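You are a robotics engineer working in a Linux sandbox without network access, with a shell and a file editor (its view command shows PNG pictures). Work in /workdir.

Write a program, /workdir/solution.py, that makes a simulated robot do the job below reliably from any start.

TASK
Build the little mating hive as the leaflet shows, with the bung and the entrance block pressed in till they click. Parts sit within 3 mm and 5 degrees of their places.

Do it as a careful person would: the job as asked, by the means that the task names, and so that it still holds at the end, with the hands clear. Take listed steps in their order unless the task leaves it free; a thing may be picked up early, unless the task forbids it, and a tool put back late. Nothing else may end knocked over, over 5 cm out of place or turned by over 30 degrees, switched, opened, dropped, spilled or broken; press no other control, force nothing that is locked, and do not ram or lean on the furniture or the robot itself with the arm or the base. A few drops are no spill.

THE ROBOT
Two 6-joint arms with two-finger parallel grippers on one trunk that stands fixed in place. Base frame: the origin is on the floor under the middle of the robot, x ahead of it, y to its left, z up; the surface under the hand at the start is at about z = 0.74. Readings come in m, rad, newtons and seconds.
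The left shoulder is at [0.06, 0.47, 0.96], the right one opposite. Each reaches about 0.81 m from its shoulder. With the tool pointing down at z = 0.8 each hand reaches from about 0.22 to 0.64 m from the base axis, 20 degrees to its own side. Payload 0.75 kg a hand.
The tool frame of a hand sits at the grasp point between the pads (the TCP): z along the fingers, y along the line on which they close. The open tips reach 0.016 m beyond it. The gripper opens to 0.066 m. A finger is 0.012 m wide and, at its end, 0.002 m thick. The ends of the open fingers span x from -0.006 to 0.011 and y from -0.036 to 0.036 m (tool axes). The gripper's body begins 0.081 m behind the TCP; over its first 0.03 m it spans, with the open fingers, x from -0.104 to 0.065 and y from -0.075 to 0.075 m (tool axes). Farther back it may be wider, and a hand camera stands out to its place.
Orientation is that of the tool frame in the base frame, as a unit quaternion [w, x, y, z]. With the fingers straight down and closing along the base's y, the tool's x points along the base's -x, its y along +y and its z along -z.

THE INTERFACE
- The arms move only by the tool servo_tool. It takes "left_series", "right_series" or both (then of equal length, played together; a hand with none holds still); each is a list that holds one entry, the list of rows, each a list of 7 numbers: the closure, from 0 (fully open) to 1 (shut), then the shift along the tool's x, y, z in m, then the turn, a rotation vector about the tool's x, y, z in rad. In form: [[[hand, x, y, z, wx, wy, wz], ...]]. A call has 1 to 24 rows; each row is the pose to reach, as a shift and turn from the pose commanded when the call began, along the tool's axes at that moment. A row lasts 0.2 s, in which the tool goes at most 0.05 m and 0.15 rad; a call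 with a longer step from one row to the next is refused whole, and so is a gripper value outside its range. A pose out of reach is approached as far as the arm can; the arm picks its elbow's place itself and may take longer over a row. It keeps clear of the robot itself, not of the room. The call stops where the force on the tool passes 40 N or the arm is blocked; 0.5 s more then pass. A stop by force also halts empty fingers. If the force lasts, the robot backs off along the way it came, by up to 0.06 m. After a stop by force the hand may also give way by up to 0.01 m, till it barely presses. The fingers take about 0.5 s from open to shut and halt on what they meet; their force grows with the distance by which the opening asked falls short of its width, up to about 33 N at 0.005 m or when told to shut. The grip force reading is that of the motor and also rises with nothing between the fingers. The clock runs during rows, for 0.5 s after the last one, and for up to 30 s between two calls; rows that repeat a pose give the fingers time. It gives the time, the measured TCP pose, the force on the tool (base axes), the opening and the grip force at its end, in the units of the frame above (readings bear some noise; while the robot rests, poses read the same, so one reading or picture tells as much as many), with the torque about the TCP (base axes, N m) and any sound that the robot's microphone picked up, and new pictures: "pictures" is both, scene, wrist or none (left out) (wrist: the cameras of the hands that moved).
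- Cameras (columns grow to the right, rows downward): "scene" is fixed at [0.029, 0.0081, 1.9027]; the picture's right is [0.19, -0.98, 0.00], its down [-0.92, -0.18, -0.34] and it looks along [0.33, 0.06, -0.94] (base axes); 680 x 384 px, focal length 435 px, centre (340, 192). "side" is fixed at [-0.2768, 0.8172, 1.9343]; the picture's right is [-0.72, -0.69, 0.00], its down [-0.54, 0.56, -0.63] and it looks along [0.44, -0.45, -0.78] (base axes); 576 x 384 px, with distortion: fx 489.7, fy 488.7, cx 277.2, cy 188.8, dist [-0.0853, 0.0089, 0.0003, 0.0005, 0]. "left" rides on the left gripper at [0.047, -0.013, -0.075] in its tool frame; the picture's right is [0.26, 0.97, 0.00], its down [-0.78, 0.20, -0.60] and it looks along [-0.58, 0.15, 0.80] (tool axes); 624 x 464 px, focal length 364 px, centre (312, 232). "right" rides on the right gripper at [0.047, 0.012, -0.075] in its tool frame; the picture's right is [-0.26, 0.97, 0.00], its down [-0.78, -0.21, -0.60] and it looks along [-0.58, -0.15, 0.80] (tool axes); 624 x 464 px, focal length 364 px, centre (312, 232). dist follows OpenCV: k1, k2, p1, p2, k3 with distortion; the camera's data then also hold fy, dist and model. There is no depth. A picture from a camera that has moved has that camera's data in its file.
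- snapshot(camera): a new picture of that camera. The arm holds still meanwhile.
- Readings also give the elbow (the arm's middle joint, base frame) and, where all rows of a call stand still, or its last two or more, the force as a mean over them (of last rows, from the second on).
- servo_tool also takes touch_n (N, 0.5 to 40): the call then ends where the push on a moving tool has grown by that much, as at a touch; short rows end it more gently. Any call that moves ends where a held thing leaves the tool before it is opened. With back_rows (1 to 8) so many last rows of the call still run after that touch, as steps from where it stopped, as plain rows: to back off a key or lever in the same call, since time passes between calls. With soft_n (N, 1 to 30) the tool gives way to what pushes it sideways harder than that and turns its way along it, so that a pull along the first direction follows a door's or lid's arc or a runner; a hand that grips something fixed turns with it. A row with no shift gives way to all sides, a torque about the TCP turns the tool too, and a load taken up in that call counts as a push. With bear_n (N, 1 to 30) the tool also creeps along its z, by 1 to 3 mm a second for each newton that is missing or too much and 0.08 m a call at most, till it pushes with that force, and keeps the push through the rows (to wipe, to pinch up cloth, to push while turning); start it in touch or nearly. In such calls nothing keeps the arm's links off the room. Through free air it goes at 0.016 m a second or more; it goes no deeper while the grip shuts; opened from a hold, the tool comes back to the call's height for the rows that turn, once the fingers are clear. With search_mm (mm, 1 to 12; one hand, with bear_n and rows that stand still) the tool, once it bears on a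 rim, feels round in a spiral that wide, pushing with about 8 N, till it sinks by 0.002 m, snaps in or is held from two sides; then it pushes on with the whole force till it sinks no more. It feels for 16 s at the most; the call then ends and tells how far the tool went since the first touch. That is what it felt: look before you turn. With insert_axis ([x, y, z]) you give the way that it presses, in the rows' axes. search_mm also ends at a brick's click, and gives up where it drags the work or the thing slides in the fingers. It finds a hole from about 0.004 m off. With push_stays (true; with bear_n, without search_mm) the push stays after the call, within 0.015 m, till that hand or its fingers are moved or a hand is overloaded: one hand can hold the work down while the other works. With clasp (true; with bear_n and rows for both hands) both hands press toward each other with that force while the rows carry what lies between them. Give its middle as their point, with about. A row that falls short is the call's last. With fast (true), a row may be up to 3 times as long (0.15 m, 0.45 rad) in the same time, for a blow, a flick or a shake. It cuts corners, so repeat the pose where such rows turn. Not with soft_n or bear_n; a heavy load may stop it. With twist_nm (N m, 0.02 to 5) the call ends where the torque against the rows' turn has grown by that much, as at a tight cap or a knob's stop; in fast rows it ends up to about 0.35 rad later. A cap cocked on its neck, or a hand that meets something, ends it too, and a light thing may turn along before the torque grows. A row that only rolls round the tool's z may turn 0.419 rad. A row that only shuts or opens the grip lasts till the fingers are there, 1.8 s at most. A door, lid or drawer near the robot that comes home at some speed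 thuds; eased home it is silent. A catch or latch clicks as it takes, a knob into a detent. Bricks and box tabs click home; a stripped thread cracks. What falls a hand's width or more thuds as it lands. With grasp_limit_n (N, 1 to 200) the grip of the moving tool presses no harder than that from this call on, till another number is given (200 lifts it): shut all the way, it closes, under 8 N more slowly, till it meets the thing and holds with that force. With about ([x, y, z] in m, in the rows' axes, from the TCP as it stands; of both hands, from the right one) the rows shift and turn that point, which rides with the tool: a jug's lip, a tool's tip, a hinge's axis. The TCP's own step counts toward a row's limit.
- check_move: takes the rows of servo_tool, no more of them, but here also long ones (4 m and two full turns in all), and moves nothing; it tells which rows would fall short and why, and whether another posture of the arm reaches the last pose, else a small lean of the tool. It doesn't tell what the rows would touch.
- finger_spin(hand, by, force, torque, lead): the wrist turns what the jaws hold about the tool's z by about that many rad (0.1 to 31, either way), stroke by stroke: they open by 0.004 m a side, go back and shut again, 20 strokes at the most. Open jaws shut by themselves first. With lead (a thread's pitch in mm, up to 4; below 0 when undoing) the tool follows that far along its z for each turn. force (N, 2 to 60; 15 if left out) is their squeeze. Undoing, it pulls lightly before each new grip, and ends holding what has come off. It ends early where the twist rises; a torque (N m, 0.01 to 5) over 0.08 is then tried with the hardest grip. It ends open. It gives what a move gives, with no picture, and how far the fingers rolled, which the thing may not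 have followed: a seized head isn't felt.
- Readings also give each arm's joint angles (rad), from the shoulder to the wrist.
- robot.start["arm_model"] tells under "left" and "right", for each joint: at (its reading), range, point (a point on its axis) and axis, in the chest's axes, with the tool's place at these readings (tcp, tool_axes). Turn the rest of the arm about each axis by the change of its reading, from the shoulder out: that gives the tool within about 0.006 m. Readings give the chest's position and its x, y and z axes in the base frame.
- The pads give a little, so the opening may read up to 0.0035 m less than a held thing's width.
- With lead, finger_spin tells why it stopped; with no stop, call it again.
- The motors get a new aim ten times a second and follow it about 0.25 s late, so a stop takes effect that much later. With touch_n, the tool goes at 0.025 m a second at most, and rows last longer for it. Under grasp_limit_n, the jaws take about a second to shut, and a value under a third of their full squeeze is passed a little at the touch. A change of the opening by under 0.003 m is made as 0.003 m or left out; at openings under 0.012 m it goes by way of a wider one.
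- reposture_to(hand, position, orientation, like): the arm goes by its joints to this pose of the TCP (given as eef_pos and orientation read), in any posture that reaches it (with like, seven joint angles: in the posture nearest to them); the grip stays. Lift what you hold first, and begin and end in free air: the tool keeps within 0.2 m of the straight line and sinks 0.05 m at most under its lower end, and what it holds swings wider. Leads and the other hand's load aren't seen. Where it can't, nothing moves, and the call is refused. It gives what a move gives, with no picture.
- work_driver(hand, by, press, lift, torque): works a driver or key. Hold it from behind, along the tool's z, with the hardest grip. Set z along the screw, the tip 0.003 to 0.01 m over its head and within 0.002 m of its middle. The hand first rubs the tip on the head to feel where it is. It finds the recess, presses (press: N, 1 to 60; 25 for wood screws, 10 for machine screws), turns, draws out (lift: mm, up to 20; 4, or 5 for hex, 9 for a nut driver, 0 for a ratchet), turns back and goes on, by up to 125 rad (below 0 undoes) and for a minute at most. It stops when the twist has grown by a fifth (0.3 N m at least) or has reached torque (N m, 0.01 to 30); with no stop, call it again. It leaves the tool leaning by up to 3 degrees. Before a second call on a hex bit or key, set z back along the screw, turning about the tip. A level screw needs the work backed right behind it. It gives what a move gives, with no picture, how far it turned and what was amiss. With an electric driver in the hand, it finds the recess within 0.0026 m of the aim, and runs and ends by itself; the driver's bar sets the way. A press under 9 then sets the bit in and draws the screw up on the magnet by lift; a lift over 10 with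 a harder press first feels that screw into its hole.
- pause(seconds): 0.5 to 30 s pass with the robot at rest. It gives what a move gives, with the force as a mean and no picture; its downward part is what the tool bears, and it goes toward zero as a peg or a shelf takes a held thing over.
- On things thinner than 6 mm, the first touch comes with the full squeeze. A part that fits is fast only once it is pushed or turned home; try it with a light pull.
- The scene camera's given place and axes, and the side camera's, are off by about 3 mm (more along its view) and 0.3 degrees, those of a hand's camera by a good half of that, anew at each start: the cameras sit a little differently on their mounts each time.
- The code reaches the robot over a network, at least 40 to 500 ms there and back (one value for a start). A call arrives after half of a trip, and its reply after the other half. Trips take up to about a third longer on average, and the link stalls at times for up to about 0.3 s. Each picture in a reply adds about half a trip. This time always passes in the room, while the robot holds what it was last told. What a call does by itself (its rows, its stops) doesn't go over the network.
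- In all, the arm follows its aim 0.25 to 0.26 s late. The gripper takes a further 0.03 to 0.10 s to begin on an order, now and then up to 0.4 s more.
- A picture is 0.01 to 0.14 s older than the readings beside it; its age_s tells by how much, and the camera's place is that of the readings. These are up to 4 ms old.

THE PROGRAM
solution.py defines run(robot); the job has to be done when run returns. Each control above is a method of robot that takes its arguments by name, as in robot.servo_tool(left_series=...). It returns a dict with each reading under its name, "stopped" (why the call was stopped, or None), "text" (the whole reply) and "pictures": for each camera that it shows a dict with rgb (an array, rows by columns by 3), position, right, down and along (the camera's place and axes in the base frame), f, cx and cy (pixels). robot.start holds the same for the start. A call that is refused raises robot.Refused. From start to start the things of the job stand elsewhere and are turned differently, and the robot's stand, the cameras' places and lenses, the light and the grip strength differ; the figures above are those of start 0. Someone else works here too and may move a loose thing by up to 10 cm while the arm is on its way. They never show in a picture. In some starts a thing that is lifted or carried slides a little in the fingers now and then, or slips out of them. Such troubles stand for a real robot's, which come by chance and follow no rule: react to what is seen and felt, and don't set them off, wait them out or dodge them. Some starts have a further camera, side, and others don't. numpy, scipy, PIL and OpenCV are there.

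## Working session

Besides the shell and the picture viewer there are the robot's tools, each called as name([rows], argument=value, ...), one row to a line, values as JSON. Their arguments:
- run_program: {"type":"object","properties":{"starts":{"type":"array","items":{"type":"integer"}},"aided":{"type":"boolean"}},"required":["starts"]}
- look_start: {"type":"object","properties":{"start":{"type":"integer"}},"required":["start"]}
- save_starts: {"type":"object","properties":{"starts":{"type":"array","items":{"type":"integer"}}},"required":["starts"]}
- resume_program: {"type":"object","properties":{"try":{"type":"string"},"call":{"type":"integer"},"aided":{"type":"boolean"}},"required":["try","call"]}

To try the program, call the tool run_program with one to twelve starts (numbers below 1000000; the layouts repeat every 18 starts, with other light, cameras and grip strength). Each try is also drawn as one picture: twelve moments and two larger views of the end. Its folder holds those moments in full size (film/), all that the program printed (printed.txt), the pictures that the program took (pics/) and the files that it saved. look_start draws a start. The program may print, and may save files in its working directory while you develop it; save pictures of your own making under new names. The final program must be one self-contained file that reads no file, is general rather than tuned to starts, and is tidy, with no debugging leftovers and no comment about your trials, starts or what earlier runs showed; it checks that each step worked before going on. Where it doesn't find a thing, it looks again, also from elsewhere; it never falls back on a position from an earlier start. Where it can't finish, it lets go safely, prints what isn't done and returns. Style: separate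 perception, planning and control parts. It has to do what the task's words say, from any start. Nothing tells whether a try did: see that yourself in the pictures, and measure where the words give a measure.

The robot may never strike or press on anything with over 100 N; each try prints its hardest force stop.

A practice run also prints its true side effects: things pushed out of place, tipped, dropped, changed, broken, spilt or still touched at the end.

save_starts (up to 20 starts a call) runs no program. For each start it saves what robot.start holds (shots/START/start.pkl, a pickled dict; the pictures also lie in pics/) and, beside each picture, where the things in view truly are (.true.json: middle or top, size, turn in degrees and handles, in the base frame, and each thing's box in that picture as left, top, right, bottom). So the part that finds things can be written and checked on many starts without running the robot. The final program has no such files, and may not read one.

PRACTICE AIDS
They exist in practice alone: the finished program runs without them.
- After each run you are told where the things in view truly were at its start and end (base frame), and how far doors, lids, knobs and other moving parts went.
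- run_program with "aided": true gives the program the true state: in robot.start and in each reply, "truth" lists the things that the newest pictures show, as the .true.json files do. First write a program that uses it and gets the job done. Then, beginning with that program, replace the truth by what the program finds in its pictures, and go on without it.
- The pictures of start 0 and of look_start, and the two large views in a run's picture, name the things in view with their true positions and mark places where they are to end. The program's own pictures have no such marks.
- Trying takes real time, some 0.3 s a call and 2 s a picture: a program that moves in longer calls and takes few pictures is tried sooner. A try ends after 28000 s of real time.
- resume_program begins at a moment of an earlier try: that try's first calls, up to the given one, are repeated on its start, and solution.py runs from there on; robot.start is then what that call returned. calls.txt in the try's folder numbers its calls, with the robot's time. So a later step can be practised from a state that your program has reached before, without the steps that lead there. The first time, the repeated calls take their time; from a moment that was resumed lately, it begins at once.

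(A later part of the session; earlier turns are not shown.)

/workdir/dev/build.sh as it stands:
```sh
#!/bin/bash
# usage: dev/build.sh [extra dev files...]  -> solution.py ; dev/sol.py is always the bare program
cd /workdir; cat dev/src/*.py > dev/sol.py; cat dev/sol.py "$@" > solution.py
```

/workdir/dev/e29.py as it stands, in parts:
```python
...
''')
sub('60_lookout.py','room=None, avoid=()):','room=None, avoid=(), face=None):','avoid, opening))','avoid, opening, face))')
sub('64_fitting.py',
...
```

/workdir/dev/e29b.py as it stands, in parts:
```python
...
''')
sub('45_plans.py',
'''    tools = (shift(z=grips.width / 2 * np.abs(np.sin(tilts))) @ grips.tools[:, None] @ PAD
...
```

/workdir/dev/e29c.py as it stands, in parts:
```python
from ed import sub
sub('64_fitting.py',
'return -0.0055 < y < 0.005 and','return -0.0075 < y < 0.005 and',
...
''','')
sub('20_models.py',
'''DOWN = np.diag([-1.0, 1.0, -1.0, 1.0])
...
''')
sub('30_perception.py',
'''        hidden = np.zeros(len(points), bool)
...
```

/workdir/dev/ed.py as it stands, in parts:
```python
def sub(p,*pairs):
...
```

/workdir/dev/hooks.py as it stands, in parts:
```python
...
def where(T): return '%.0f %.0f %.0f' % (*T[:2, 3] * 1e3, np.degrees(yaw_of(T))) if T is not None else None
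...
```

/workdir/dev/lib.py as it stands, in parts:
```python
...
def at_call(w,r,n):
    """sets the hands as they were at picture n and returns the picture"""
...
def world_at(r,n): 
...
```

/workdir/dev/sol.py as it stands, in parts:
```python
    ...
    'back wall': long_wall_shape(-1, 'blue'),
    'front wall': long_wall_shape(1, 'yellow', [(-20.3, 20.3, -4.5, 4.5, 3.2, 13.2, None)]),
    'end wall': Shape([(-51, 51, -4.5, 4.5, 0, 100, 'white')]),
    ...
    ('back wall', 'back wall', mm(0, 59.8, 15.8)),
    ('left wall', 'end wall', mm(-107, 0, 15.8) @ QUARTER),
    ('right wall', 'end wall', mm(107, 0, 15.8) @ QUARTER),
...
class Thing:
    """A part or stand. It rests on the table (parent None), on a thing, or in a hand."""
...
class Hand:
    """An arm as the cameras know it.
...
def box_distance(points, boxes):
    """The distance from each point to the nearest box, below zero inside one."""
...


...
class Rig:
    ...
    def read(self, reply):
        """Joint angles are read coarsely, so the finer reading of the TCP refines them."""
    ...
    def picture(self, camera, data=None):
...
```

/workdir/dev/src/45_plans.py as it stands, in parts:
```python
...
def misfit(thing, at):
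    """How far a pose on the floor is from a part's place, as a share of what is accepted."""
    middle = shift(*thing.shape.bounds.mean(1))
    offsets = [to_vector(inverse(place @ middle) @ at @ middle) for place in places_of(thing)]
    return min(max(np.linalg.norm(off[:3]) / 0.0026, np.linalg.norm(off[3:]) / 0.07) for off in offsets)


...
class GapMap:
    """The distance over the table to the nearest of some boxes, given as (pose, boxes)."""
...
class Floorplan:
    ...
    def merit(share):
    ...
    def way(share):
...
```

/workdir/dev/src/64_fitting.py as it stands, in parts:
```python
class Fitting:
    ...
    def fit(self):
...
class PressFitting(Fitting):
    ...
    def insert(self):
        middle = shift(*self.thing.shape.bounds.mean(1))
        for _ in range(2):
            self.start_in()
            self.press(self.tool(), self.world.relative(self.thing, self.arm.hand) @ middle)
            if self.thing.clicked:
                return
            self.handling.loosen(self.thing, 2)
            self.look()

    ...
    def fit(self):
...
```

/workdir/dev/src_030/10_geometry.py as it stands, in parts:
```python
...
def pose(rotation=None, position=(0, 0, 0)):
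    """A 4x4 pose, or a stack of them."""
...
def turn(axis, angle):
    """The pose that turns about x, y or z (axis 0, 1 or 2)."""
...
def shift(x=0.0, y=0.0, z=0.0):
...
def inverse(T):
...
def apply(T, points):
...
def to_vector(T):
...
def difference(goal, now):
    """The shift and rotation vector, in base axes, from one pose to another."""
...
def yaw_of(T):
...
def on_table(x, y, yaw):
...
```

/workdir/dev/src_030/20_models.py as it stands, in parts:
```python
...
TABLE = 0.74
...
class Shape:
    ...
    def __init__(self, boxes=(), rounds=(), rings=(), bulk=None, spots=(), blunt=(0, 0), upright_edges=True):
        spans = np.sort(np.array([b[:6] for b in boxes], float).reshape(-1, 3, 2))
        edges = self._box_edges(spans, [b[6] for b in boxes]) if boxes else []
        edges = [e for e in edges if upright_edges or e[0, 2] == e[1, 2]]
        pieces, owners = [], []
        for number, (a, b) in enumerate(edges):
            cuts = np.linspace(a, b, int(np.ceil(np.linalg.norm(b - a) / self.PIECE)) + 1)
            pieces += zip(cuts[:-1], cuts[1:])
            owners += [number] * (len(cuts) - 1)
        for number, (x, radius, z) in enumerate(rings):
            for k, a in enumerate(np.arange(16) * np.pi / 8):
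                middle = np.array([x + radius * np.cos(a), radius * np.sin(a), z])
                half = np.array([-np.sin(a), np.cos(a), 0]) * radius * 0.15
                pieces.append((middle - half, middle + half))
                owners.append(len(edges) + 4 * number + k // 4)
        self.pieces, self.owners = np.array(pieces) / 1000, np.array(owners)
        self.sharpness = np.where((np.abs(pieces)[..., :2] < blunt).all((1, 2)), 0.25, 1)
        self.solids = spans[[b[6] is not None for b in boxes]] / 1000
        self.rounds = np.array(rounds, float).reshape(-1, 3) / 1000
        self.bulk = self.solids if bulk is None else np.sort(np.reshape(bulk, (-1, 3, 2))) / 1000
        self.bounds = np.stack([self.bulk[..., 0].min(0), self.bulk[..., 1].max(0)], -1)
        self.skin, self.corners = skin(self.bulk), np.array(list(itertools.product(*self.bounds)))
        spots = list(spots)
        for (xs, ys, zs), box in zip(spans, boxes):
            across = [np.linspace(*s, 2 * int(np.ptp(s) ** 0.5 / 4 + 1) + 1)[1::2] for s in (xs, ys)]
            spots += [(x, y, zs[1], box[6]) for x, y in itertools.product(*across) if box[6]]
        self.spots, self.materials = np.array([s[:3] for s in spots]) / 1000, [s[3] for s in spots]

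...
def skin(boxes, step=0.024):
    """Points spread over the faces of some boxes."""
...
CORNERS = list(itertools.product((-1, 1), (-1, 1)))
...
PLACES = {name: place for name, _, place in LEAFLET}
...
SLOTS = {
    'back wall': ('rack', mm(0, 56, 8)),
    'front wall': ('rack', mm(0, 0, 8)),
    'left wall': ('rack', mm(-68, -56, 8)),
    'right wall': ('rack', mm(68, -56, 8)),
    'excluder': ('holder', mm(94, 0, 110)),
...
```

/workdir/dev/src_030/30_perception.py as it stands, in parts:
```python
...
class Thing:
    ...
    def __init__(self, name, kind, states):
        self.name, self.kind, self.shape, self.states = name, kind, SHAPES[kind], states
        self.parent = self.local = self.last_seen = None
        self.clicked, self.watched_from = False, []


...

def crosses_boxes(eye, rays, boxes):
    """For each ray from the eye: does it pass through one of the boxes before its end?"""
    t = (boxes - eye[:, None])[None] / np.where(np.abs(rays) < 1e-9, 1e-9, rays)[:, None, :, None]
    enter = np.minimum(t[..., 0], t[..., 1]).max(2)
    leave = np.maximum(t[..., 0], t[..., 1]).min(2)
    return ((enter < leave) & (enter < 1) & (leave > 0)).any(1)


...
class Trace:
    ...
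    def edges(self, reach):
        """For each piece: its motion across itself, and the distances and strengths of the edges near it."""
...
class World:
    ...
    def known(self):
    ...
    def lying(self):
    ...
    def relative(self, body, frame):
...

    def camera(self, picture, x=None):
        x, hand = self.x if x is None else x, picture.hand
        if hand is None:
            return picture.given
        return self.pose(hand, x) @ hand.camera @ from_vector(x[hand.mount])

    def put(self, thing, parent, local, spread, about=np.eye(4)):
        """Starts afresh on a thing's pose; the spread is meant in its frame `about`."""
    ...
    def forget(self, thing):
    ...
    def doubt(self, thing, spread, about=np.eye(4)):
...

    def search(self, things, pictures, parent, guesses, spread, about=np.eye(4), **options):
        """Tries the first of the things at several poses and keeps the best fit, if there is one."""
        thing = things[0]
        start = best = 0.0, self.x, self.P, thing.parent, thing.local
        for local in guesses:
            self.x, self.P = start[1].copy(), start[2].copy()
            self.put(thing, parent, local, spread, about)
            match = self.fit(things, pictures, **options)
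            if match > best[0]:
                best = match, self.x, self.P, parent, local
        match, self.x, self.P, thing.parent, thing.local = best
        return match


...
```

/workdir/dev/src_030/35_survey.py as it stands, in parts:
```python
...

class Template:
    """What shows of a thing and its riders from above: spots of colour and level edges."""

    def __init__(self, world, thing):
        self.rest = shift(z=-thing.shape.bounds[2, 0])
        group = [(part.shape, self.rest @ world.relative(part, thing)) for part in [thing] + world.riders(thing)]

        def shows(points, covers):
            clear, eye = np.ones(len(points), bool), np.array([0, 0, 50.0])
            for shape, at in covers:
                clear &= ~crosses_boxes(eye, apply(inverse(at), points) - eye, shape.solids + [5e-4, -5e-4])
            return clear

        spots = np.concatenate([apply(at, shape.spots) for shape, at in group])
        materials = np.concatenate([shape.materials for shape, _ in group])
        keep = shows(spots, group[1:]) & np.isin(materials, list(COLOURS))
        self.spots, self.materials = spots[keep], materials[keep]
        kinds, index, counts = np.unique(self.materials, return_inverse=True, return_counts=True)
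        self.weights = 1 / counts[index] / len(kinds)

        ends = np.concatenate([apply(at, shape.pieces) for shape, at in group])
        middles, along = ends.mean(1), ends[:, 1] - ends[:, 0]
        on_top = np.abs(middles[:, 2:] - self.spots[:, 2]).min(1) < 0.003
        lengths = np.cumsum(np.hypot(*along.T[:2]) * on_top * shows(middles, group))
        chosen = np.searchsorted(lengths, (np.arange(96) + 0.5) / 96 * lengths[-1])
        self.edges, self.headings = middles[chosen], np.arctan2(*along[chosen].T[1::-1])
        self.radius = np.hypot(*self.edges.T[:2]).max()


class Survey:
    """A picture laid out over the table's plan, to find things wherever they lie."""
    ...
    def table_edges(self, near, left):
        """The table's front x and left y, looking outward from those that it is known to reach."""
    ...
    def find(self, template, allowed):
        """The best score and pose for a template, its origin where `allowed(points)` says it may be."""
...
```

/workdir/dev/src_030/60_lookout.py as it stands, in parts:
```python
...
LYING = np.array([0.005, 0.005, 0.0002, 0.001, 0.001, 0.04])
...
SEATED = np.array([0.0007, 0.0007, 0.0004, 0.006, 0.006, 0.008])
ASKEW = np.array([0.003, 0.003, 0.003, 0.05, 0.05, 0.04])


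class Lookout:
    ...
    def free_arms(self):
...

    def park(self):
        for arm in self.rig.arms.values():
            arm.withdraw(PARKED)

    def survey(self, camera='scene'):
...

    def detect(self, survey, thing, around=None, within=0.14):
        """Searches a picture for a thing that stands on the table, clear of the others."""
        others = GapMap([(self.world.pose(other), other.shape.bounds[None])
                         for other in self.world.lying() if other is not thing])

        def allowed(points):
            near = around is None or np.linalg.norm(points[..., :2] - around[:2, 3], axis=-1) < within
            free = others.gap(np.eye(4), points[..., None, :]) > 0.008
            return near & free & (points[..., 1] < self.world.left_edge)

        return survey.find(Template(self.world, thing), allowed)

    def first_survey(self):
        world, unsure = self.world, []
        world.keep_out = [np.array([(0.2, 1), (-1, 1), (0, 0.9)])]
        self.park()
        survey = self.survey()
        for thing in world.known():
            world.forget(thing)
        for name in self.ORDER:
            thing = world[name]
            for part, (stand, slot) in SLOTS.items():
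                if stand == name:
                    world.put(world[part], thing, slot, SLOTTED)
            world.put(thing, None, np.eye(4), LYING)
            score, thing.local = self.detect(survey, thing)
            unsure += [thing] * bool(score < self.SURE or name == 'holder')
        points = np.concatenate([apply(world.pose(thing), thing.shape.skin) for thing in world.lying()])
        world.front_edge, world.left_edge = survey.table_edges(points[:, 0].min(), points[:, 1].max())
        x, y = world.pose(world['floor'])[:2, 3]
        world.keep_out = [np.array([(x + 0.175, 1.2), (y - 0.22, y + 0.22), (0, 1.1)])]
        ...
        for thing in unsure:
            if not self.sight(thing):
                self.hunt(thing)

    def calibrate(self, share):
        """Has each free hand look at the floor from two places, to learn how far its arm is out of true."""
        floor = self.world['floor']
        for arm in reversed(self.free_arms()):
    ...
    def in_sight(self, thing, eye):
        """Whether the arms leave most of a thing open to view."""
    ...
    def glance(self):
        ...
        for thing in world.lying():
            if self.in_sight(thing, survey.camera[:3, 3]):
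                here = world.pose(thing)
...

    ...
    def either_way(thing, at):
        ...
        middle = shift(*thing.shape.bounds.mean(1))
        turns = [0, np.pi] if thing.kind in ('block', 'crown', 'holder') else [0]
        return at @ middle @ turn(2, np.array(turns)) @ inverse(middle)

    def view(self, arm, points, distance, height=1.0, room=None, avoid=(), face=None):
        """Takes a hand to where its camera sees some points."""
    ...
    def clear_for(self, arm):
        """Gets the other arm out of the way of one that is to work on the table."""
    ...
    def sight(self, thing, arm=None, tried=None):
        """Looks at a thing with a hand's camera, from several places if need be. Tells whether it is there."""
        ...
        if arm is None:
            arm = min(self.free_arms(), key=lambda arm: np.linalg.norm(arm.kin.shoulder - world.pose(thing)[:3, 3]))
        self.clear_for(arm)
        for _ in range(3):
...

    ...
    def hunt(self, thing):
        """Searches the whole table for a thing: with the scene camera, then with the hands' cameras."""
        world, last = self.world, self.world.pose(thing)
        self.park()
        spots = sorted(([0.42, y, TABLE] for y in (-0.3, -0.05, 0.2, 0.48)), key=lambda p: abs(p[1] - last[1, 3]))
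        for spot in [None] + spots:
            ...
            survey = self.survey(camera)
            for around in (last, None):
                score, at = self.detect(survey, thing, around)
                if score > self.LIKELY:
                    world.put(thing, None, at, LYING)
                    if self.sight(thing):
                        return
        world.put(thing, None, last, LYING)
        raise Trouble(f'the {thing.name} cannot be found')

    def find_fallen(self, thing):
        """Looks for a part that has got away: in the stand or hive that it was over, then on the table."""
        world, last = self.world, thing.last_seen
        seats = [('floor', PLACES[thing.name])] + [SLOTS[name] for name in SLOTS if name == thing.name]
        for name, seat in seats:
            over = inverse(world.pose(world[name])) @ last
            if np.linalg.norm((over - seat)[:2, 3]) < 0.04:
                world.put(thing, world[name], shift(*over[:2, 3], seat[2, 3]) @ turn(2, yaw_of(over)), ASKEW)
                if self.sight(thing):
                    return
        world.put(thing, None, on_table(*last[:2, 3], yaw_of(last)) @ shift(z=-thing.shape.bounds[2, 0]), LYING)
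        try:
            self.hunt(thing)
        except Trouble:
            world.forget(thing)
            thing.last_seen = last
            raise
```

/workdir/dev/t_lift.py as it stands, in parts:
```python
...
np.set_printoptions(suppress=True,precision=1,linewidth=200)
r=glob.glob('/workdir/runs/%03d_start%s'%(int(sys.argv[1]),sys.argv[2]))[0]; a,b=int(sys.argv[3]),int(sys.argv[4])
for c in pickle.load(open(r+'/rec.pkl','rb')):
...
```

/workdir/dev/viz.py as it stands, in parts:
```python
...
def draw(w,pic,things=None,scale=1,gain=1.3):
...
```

View /workdir/view/w.png

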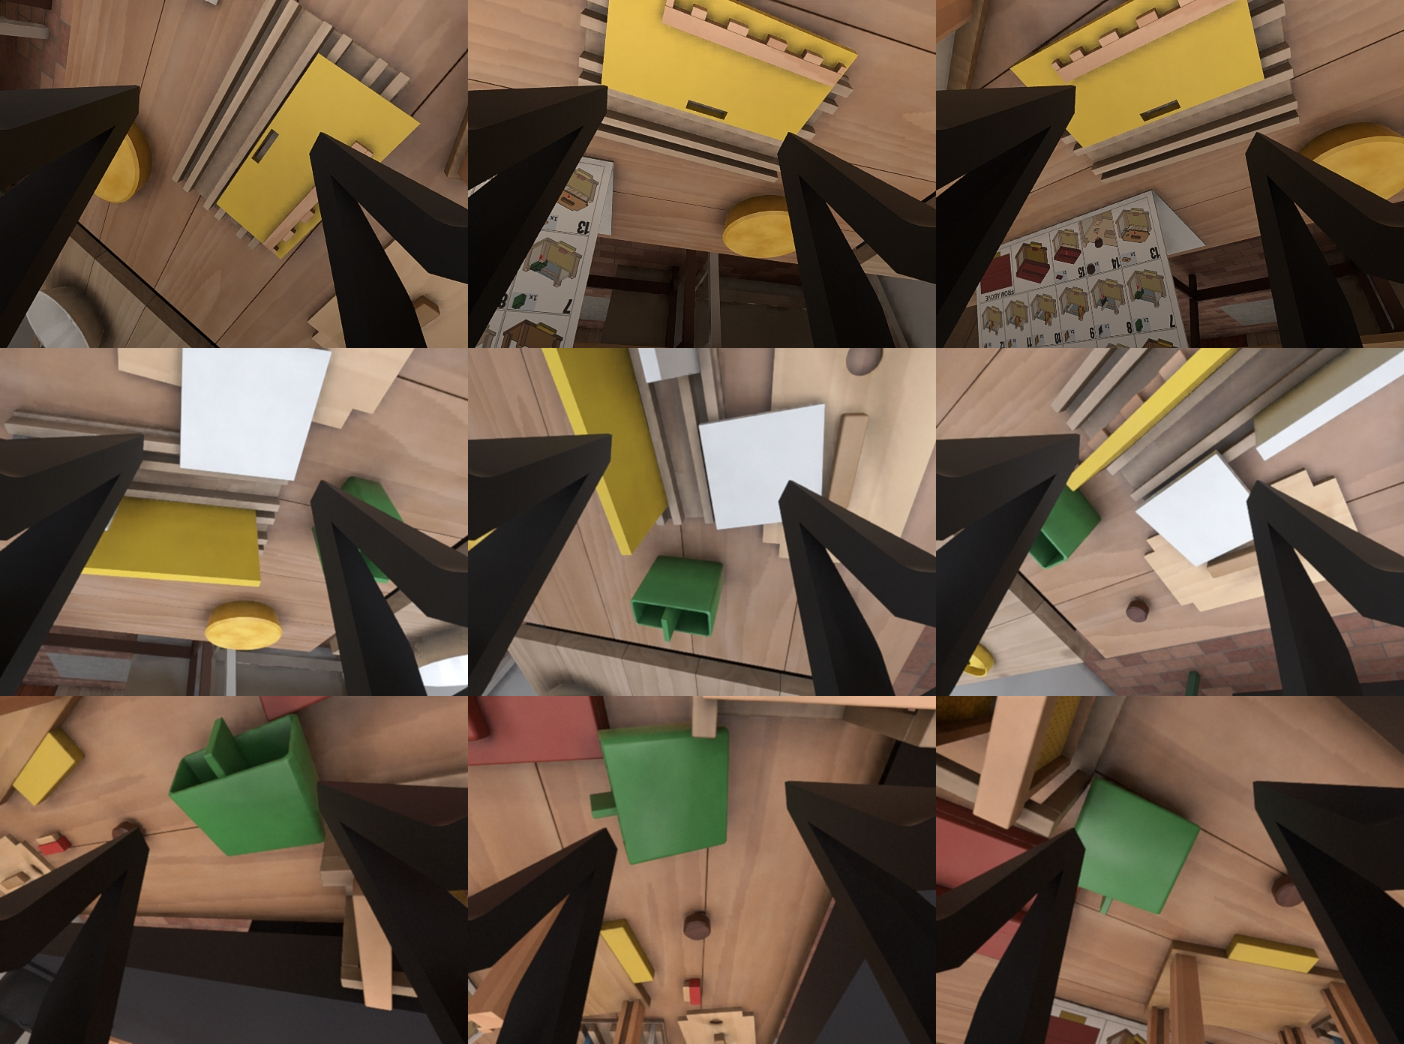

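```bash
cd /workdir/dev; cp -r src src_032
python - <<'E'
from ed import sub
sub('20_models.py',
'''        self.bounds = np.stack(''','''        self.body, self.paints = (self.solids, [b[6] for b in boxes if b[6]]) if boxes else (self.bulk, [spots[0][3]])
        self.bounds = np.stack(''',
'''        spots = list(spots)
''','''        self.middle, spots = shift(*self.bounds.mean(1)), list(spots)
''')
sub('30_perception.py',
'''        self.parent = self.local = self.last_seen = None
''','''        self.parent = self.local = self.last_seen = self.grip_width = None
''',
'''def crosses_boxes(eye, rays, boxes):
    """For each ray from the eye: does it pass through one of the boxes before its end?"""
    t = (boxes - eye[:, None])[None] / np.where(np.abs(rays) < 1e-9, 1e-9, rays)[:, None, :, None]
    enter = np.minimum(t[..., 0], t[..., 1]).max(2)
    leave = np.maximum(t[..., 0], t[..., 1]).min(2)
''','''def ray_spans(starts, rays, boxes):
    """For each ray and box: how far along the ray it enters, and how far it leaves."""
    t = (boxes - starts[..., None, :, None]) / np.where(np.abs(rays) < 1e-9, 1e-9, rays)[..., None, :, None]
    return np.minimum(t[..., 0], t[..., 1]).max(-1), np.maximum(t[..., 0], t[..., 1]).min(-1)


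def crosses_boxes(eye, rays, boxes):
    """For each ray from the eye: does it pass through one of the boxes before its end?"""
    enter, leave = ray_spans(eye, rays, boxes)
''',
'''    def camera(self, picture, x=None):''','''    def is_toppled(self, thing):
        """Whether a thing lies or leans, or has come to rest on another that is not meant to carry it."""
        at = self.pose(thing)
        return at[2, 2] < 0.97 or thing.parent is None and at[2, 3] + thing.shape.bounds[2, 0] > TABLE + 0.004

    def camera(self, picture, x=None):''',
'''    def search(self, things, pictures, parent, guesses, spread, about=np.eye(4), **options):
        """Tries the first of the things at several poses and keeps the best fit, if there is one."""
''','''    def search(self, things, pictures, parent, guesses, spread, about=np.eye(4), merit=lambda: 1, **options):
        """Tries the first of the things at several poses and keeps the best fit, if there is one.

        merit tells how likely the world is, apart from the pictures, as a fit has left it.
        """
''',
'''            match = self.fit(things, pictures, **options)
''','''            match = self.fit(things, pictures, **options) * merit()
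''')
sub('35_survey.py',
'''    """What shows of a thing and its riders from above: spots of colour and level edges."""

    def __init__(self, world, thing):
        self.rest = shift(z=-thing.shape.bounds[2, 0])
''','''    """What shows of a thing and its riders from above: spots of colour and level edges.

    rest is the thing's pose over a point of the table; it stands upright there if that is left out.
    """

    def __init__(self, world, thing, rest=None):
        self.rest = shift(z=-thing.shape.bounds[2, 0]) if rest is None else rest
''',
'''        materials = np.concatenate([shape.materials for shape, _ in group])
''','''        materials = np.concatenate([shape.materials for shape, _ in group])
        if rest is not None:
            spots, materials = spots_from_above(thing.shape, rest)
''',
'''class Template:''','''def spots_from_above(shape, at):
    """Points spread over what shows of a shape in some pose from above, and their materials."""
    corners = apply(at, shape.corners)
    shares = np.array(list(itertools.product(np.arange(0.06, 1, 0.11), np.arange(0.06, 1, 0.11), [1])))
    starts = corners.min(0) + shares * np.ptp(corners, axis=0)
    enter, leave = ray_spans(apply(inverse(at), starts), -at[2, :3], shape.body)
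    depths = np.where(enter < leave, enter, np.inf)
    hit = np.isfinite(depths.min(1))
    return starts[hit] - np.outer(depths[hit].min(1), [0, 0, 1]), np.array(shape.paints)[depths[hit].argmin(1)]


class Template:''')
sub('45_plans.py','''    middle = shift(*thing.shape.bounds.mean(1))
    offsets = [to_vector(inverse(place @ middle) @ at @ middle)''','''    middle = thing.shape.middle
    offsets = [to_vector(inverse(place @ middle) @ at @ middle)''')
sub('64_fitting.py','''        middle = shift(*self.thing.shape.bounds.mean(1))
''','','''self.world.relative(self.thing, self.arm.hand) @ middle)''','''self.world.relative(self.thing, self.arm.hand) @ self.thing.shape.middle)''')
sub('60_lookout.py',
'''        middle = shift(*thing.shape.bounds.mean(1))
        turns = [0, np.pi] if thing.kind in ('block', 'crown', 'holder') else [0]
        return at @ middle @ turn(2, np.array(turns)) @ inverse(middle)
''','''        turns = [0, np.pi] if thing.kind in ('block', 'crown', 'holder') else [0]
        return at @ thing.shape.middle @ turn(2, np.array(turns)) @ inverse(thing.shape.middle)
''',
'''ASKEW = np.array([0.003, 0.003, 0.003, 0.05, 0.05, 0.04])
''','''ASKEW = np.array([0.003, 0.003, 0.003, 0.05, 0.05, 0.04])
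TUMBLED = np.array([0.008, 0.008, 0.008, 0.14, 0.14, 0.14])
''',
'''        points = np.concatenate([apply(world.pose(thing), thing.shape.skin) for thing in world.lying()])
        world.front_edge, world.left_edge = survey.table_edges(points[:, 0].min(), points[:, 1].max())
''','',
'''            if not self.sight(thing):
                self.hunt(thing)

''','''            if not self.sight(thing):
                self.hunt(thing)
        points = np.concatenate([apply(world.pose(thing), thing.shape.skin) for thing in world.lying()])
        world.front_edge, world.left_edge = survey.table_edges(points[:, 0].min(), points[:, 1].max())

''',
'''    def detect(self, survey, thing, around=None, within=0.14):
        """Searches a picture for a thing that stands on the table, clear of the others."""
        others = GapMap([(self.world.pose(other), other.shape.bounds[None])
                         for other in self.world.lying() if other is not thing])
''','''    def detect(self, survey, thing, around=None, within=0.14, ruled_out=()):
        """Searches a picture for a thing that stands on the table, clear of the others and of some poses."""
        others = GapMap([(self.world.pose(other), other.shape.bounds[None])
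                         for other in self.world.lying() if other is not thing]
                        + [(at, thing.shape.bounds[None]) for at in ruled_out])
''',
'''            if self.in_sight(thing, survey.camera[:3, 3]):''','''            if self.in_sight(thing, survey.camera[:3, 3]) and not world.is_toppled(thing):''',
'''        world, last = self.world, self.world.pose(thing)
        self.park()
''','''        world, last, ruled_out = self.world, self.world.pose(thing), []
        self.park()
''',
'''            for around in (last, None):
                score, at = self.detect(survey, thing, around)
                if score > self.LIKELY:
                    world.put(thing, None, at, LYING)
                    if self.sight(thing):
                        return
''','''            for around in [last] + [None] * (1 if spot else 3):
                score, at = self.detect(survey, thing, around, ruled_out=ruled_out)
                if score > self.LIKELY:
                    world.put(thing, None, at, LYING)
                    if self.sight(thing):
                        return
                    ruled_out.append(at)
''')
s=open('src/60_lookout.py').read()
s=s[:s.index('    def find_fallen')]+'''    def find_fallen(self, thing):
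        """Looks for a part that has got away: in the stand or hive that it was over, around there, then anywhere."""
        world, last = self.world, thing.last_seen
        try:
            if not (self.find_seated(thing, last) or self.find_tumbled(thing, last)):
                world.put(thing, None, upright(thing, last), LYING)
                self.hunt(thing)
        except Trouble:
            world.forget(thing)
            thing.last_seen = last
            raise

    def find_seated(self, thing, last):
        world = self.world
        for name, seat in [('floor', PLACES[thing.name])] + [SLOTS[name] for name in SLOTS if name == thing.name]:
            over = inverse(world.pose(world[name])) @ last
            if np.linalg.norm((over - seat)[:2, 3]) < 0.04:
                world.forget(thing)
                world.doubt(world[name], 0.5 * LYING)
                if self.sight(world[name]):
                    world.put(thing, world[name], shift(*over[:2, 3], seat[2, 3]) @ turn(2, yaw_of(over)), ASKEW)
                    if self.sight(thing):
                        return True
        return False

    def find_tumbled(self, thing, last):
        """Searches the place under a part's last pose for it, however it may lie."""
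        world, middle, tried = self.world, thing.shape.middle, []
        spot = np.r_[(last @ middle)[:2, 3], TABLE + 0.02]
        arm = self.nearest_arm(spot)
        self.clear_for(arm)
        for _ in range(5):
            world.forget(thing)
            self.view(arm, spot + 0.07 * np.c_[CORNERS + [(0, 0)], np.zeros(5)], 0.3, 1.3, avoid=tried)
            tried.append(arm.q)
            pictures = [self.rig.picture(arm.hand.name)]
            guesses = tumbled_guesses(world, thing, Survey(pictures[0], world.camera(pictures[0])), last)
            spot = (guesses[0] @ middle)[:3, 3]
            if world.search([thing], pictures, None, guesses, TUMBLED, middle, lambda: fall_odds(world, thing, last)):
                views = [arm.q]
                if all(self.sight(thing, arm, views) for _ in range(2)):
                    if not world.is_toppled(thing):
                        world.put(thing, None, upright(thing, world.pose(thing)), 0.5 * LYING)
                    return True
        return False


'''
s=s.replace('''            arm = min(self.free_arms(), key=lambda arm: np.linalg.norm(arm.kin.shoulder - world.pose(thing)[:3, 3]))
''','''            arm = self.nearest_arm(world.pose(thing)[:3, 3])
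''').replace('''    def park(self):''','''    def nearest_arm(self, point):
        return min(self.free_arms(), key=lambda arm: np.linalg.norm(arm.kin.shoulder - point))

    def park(self):''')
open('src/60_lookout.py','w').write(s)
s=open('src/35_survey.py').read()
s+='''def upright(thing, at):
    """The pose in which a part stands on the table under a pose, turned the same way."""
    return on_table(*at[:2, 3], yaw_of(at)) @ shift(z=-thing.shape.bounds[2, 0])


def fall_odds(world, thing, last):
    """How likely a part is to have fallen to where it is taken to be: not into other things, nor turned over."""
    at, shape = world.pose(thing), thing.shape
    points = apply(at, skin(shape.body, 0.02))
    depths = [-box_distance(apply(inverse(world.pose(other)), points), other.shape.body)
              for other in world.known() if other is not thing]
    is_free = np.mean(np.max(depths, axis=0) > 0.001) < 0.15 and points[:, 2].min() > TABLE - 0.012
    return is_free * (1 - 0.1 * np.linalg.norm(difference(at, last)[3:]))


def tumbled_guesses(world, thing, survey, last):
    """The poses near its last one in which a picture may show a part, on any side and at any height."""
    shape, found = thing.shape, []
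    twins = [world.pose(other) @ shape.middle for other in world.known() if other.kind == thing.kind]
    attitudes = [np.eye(4), turn(0, np.pi)] + [turn(axis, k * np.pi / 4) for axis in (0, 1) for k in (-2, -1, 1, 2)]

    def allowed(points):
        away = np.linalg.norm(points[..., None, :2] - np.array([last @ shape.middle] + twins)[:, :2, 3], axis=-1)
        return (away[..., 0] < 0.2) & (away[..., 1:] > 0.015).all(-1)

    world.put(thing, None, last, np.zeros(6))
    for attitude, height in itertools.product(attitudes, (0, 0.02, 0.06, 0.11)):
        rest = attitude @ inverse(shape.middle)
        rest = shift(z=height - apply(rest, shape.corners)[:, 2].min()) @ rest
        score, at = survey.find(Template(world, thing, rest), allowed)
        found.append((score - 0.5 * height, at))
    world.forget(thing)
    guesses = []
    for _, at in sorted(found, key=lambda entry: -entry[0]):
        about = shift(*(at @ shape.middle)[:3, 3])
        for guess in about @ turn(2, np.array([0, np.pi])) @ inverse(about) @ at:
            offs = [difference(guess @ shape.middle, other @ shape.middle) for other in guesses]
            if all(np.linalg.norm(off / ([0.03] * 3 + [0.4] * 3)) > 1 for off in offs):
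                guesses.append(guess)
    return guesses[:16]


'''
open('src/35_survey.py','w').write(s)
E
grep -n "def apply" -A3 src/10_geometry.py; grep -n "def difference" -A4 src/10_geometry.py; cat viz.py | head -40; for r in 024_start23 028_start20 026_start12 030_start47 032_start59; do ls ../runs/$r/ck*.pkl | xargs -n1 basename | tr '\n' ' '; echo; done
```

```text
55:def apply(T, points):
56-    return np.asarray(points) @ np.swapaxes(T[..., :3, :3], -1, -2) + T[..., None, :3, 3]
57-
58-
68:def difference(goal, now):
69-    """The shift and rotation vector, in base axes, from one pose to another."""
70-    return to_vector(pose(goal[:3, :3] @ now[:3, :3].T, goal[:3, 3] - now[:3, 3]))
71-
72-
from sol import *
from pics import load,run as rundir,mosaic
import glob,pickle,os
np.set_printoptions(suppress=True,linewidth=200,precision=1)
def draw(w,pic,things=None,scale=1,gain=1.3):
    im=np.clip(cv2.resize(pic.rgb,None,fx=scale,fy=scale,interpolation=cv2.INTER_CUBIC)*gain,0,255).astype('u1');C=w.camera(pic)
    for t in things or w.known():
        m,h,o=w.outline(t,pic,w.x)
        for a,b in zip(pic.project(C,m-h*.7)[0],pic.project(C,m+h*.7)[0]): cv2.line(im,tuple((((a+.5)*scale-.5)*16).astype(int)),tuple((((b+.5)*scale-.5)*16).astype(int)),(0,255,255),1,cv2.LINE_AA,4)
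    return im
def readq(kin,o,h):
    q=np.array(o[h+'_joint angles'])[[0,1,3,4,5,6]];T=pose(Rotation.from_quat(o[h+'_orientation'],scalar_first=True).as_matrix(),o[h+'_eef_pos'])
    W=np.repeat([1/.0001,1/.0006],3);A=np.vstack([kin.jacobian(q)*W[:,None],np.eye(6)/.0005])
    return q+np.linalg.lstsq(A,np.r_[W*difference(T,kin.forward(q)),np.zeros(6)],rcond=None)[0]
ck0005.pkl ck0069.pkl ck0103.pkl ck0139.pkl ck0184.pkl ck0198.pkl ck0201.pkl ck0256.pkl ck0266.pkl ck0321.pkl ck0323.pkl ck0380.pkl ck0389.pkl ck0443.pkl ck0445.pkl ck0501.pkl ck0512.pkl 
ck0020.pkl ck0137.pkl ck0187.pkl ck0202.pkl ck0206.pkl ck0222.pkl ck0241.pkl ck0253.pkl ck0257.pkl ck0269.pkl ck0287.pkl ck0299.pkl ck0303.pkl ck0315.pkl ck0336.pkl 
ck0016.pkl ck0032.pkl ck0037.pkl ck0090.pkl ck0107.pkl ck0160.pkl ck0163.pkl ck0216.pkl ck0233.pkl ck0287.pkl ck0290.pkl ck0342.pkl ck0362.pkl 
ck0020.pkl ck0160.pkl ck0177.pkl ck0183.pkl ck0188.pkl ck0205.pkl ck0208.pkl ck0211.pkl ck0214.pkl ck0231.pkl ck0234.pkl ck0237.pkl ck0240.pkl ck0260.pkl 
ck0021.pkl ck0044.pkl ck0049.pkl ck0102.pkl ck0119.pkl ck0125.pkl ck0132.pkl ck0149.pkl ck0152.pkl ck0155.pkl ck0158.pkl ck0175.pkl ck0178.pkl ck0181.pkl ck0184.pkl ck0204.pkl 
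```

```bash
cd /workdir/dev; ./build.sh; cat >> lib.py <<'E'
def upgrade(w):
    for t in w.things.values():
        for k, v in vars(Thing(t.name, t.kind, t.states)).items(): vars(t).setdefault(k, v)
    for h in w.hands.values():
        for k, v in vars(Hand(h.name,h.offset,h.drift,h.mount)).items(): vars(h).setdefault(k, v)
    return w
E
cat > t_tum.py <<'E'
from lib import *
import time,copy
ims=[]
for r,ck,name,ns in (('024_start23','ck0201','front wall',(204,206,208)),('028_start20','ck0206','left wall',(208,210,212)),('026_start12','ck0037','feeder',(44,46,48))):
    r='/workdir/runs/'+r; row=[]
    for n in ns:
        w=upgrade(world_at(r,ck)); t=w[name]; last=t.last_seen; p=at_call(w,r,n); t0=time.time()
        g=tumbled_guesses(w,t,Survey(p,w.camera(p)),last); t1=time.time()
        m=w.search([t],[p],None,g,TUMBLED,t.shape.middle,lambda: fall_odds(w,t,last))
        at=w.pose(t)@t.shape.middle if m else g[0]@t.shape.middle
        print(name,n,'%.0f'%m,'mid',at[:3,3]*1e3,'up',at[2,:3]*100,'z axis',at[:3,2]*100,'guess no',[k for k,x in enumerate(g) if x is t.local],'%.0fs %.0fs'%(t1-t0,time.time()-t1),flush=True)
        if not m: w.put(t,None,g[0],TUMBLED)
        else: pickle.dump((w.pose(t)),open('/tmp/tum_%s_%d.pkl'%(name[:4],n),'wb'))
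        row.append(cv2.resize(draw(w,p,[t])[...,::-1],(468,348),interpolation=cv2.INTER_AREA))
    ims.append(np.hstack(row))
cv2.imwrite('/workdir/view/w.png',np.vstack(ims))
E
python t_tum.py
```

```text
Traceback (most recent call last):
  File "/workdir/dev/t_tum.py", line 8, in <module>
    g=tumbled_guesses(w,t,Survey(p,w.camera(p)),last); t1=time.time()
  File "/workdir/dev/sol.py", line 983, in tumbled_guesses
    about = shift(*(at @ shape.middle)[:3, 3])
                    ~~~^~~~~~~~~~~~~~
ValueError: matmul: Input operand 0 does not have enough dimensions (has 0, gufunc core with signature (n?,k),(k,m?)->(n?,m?) requires 1)
```

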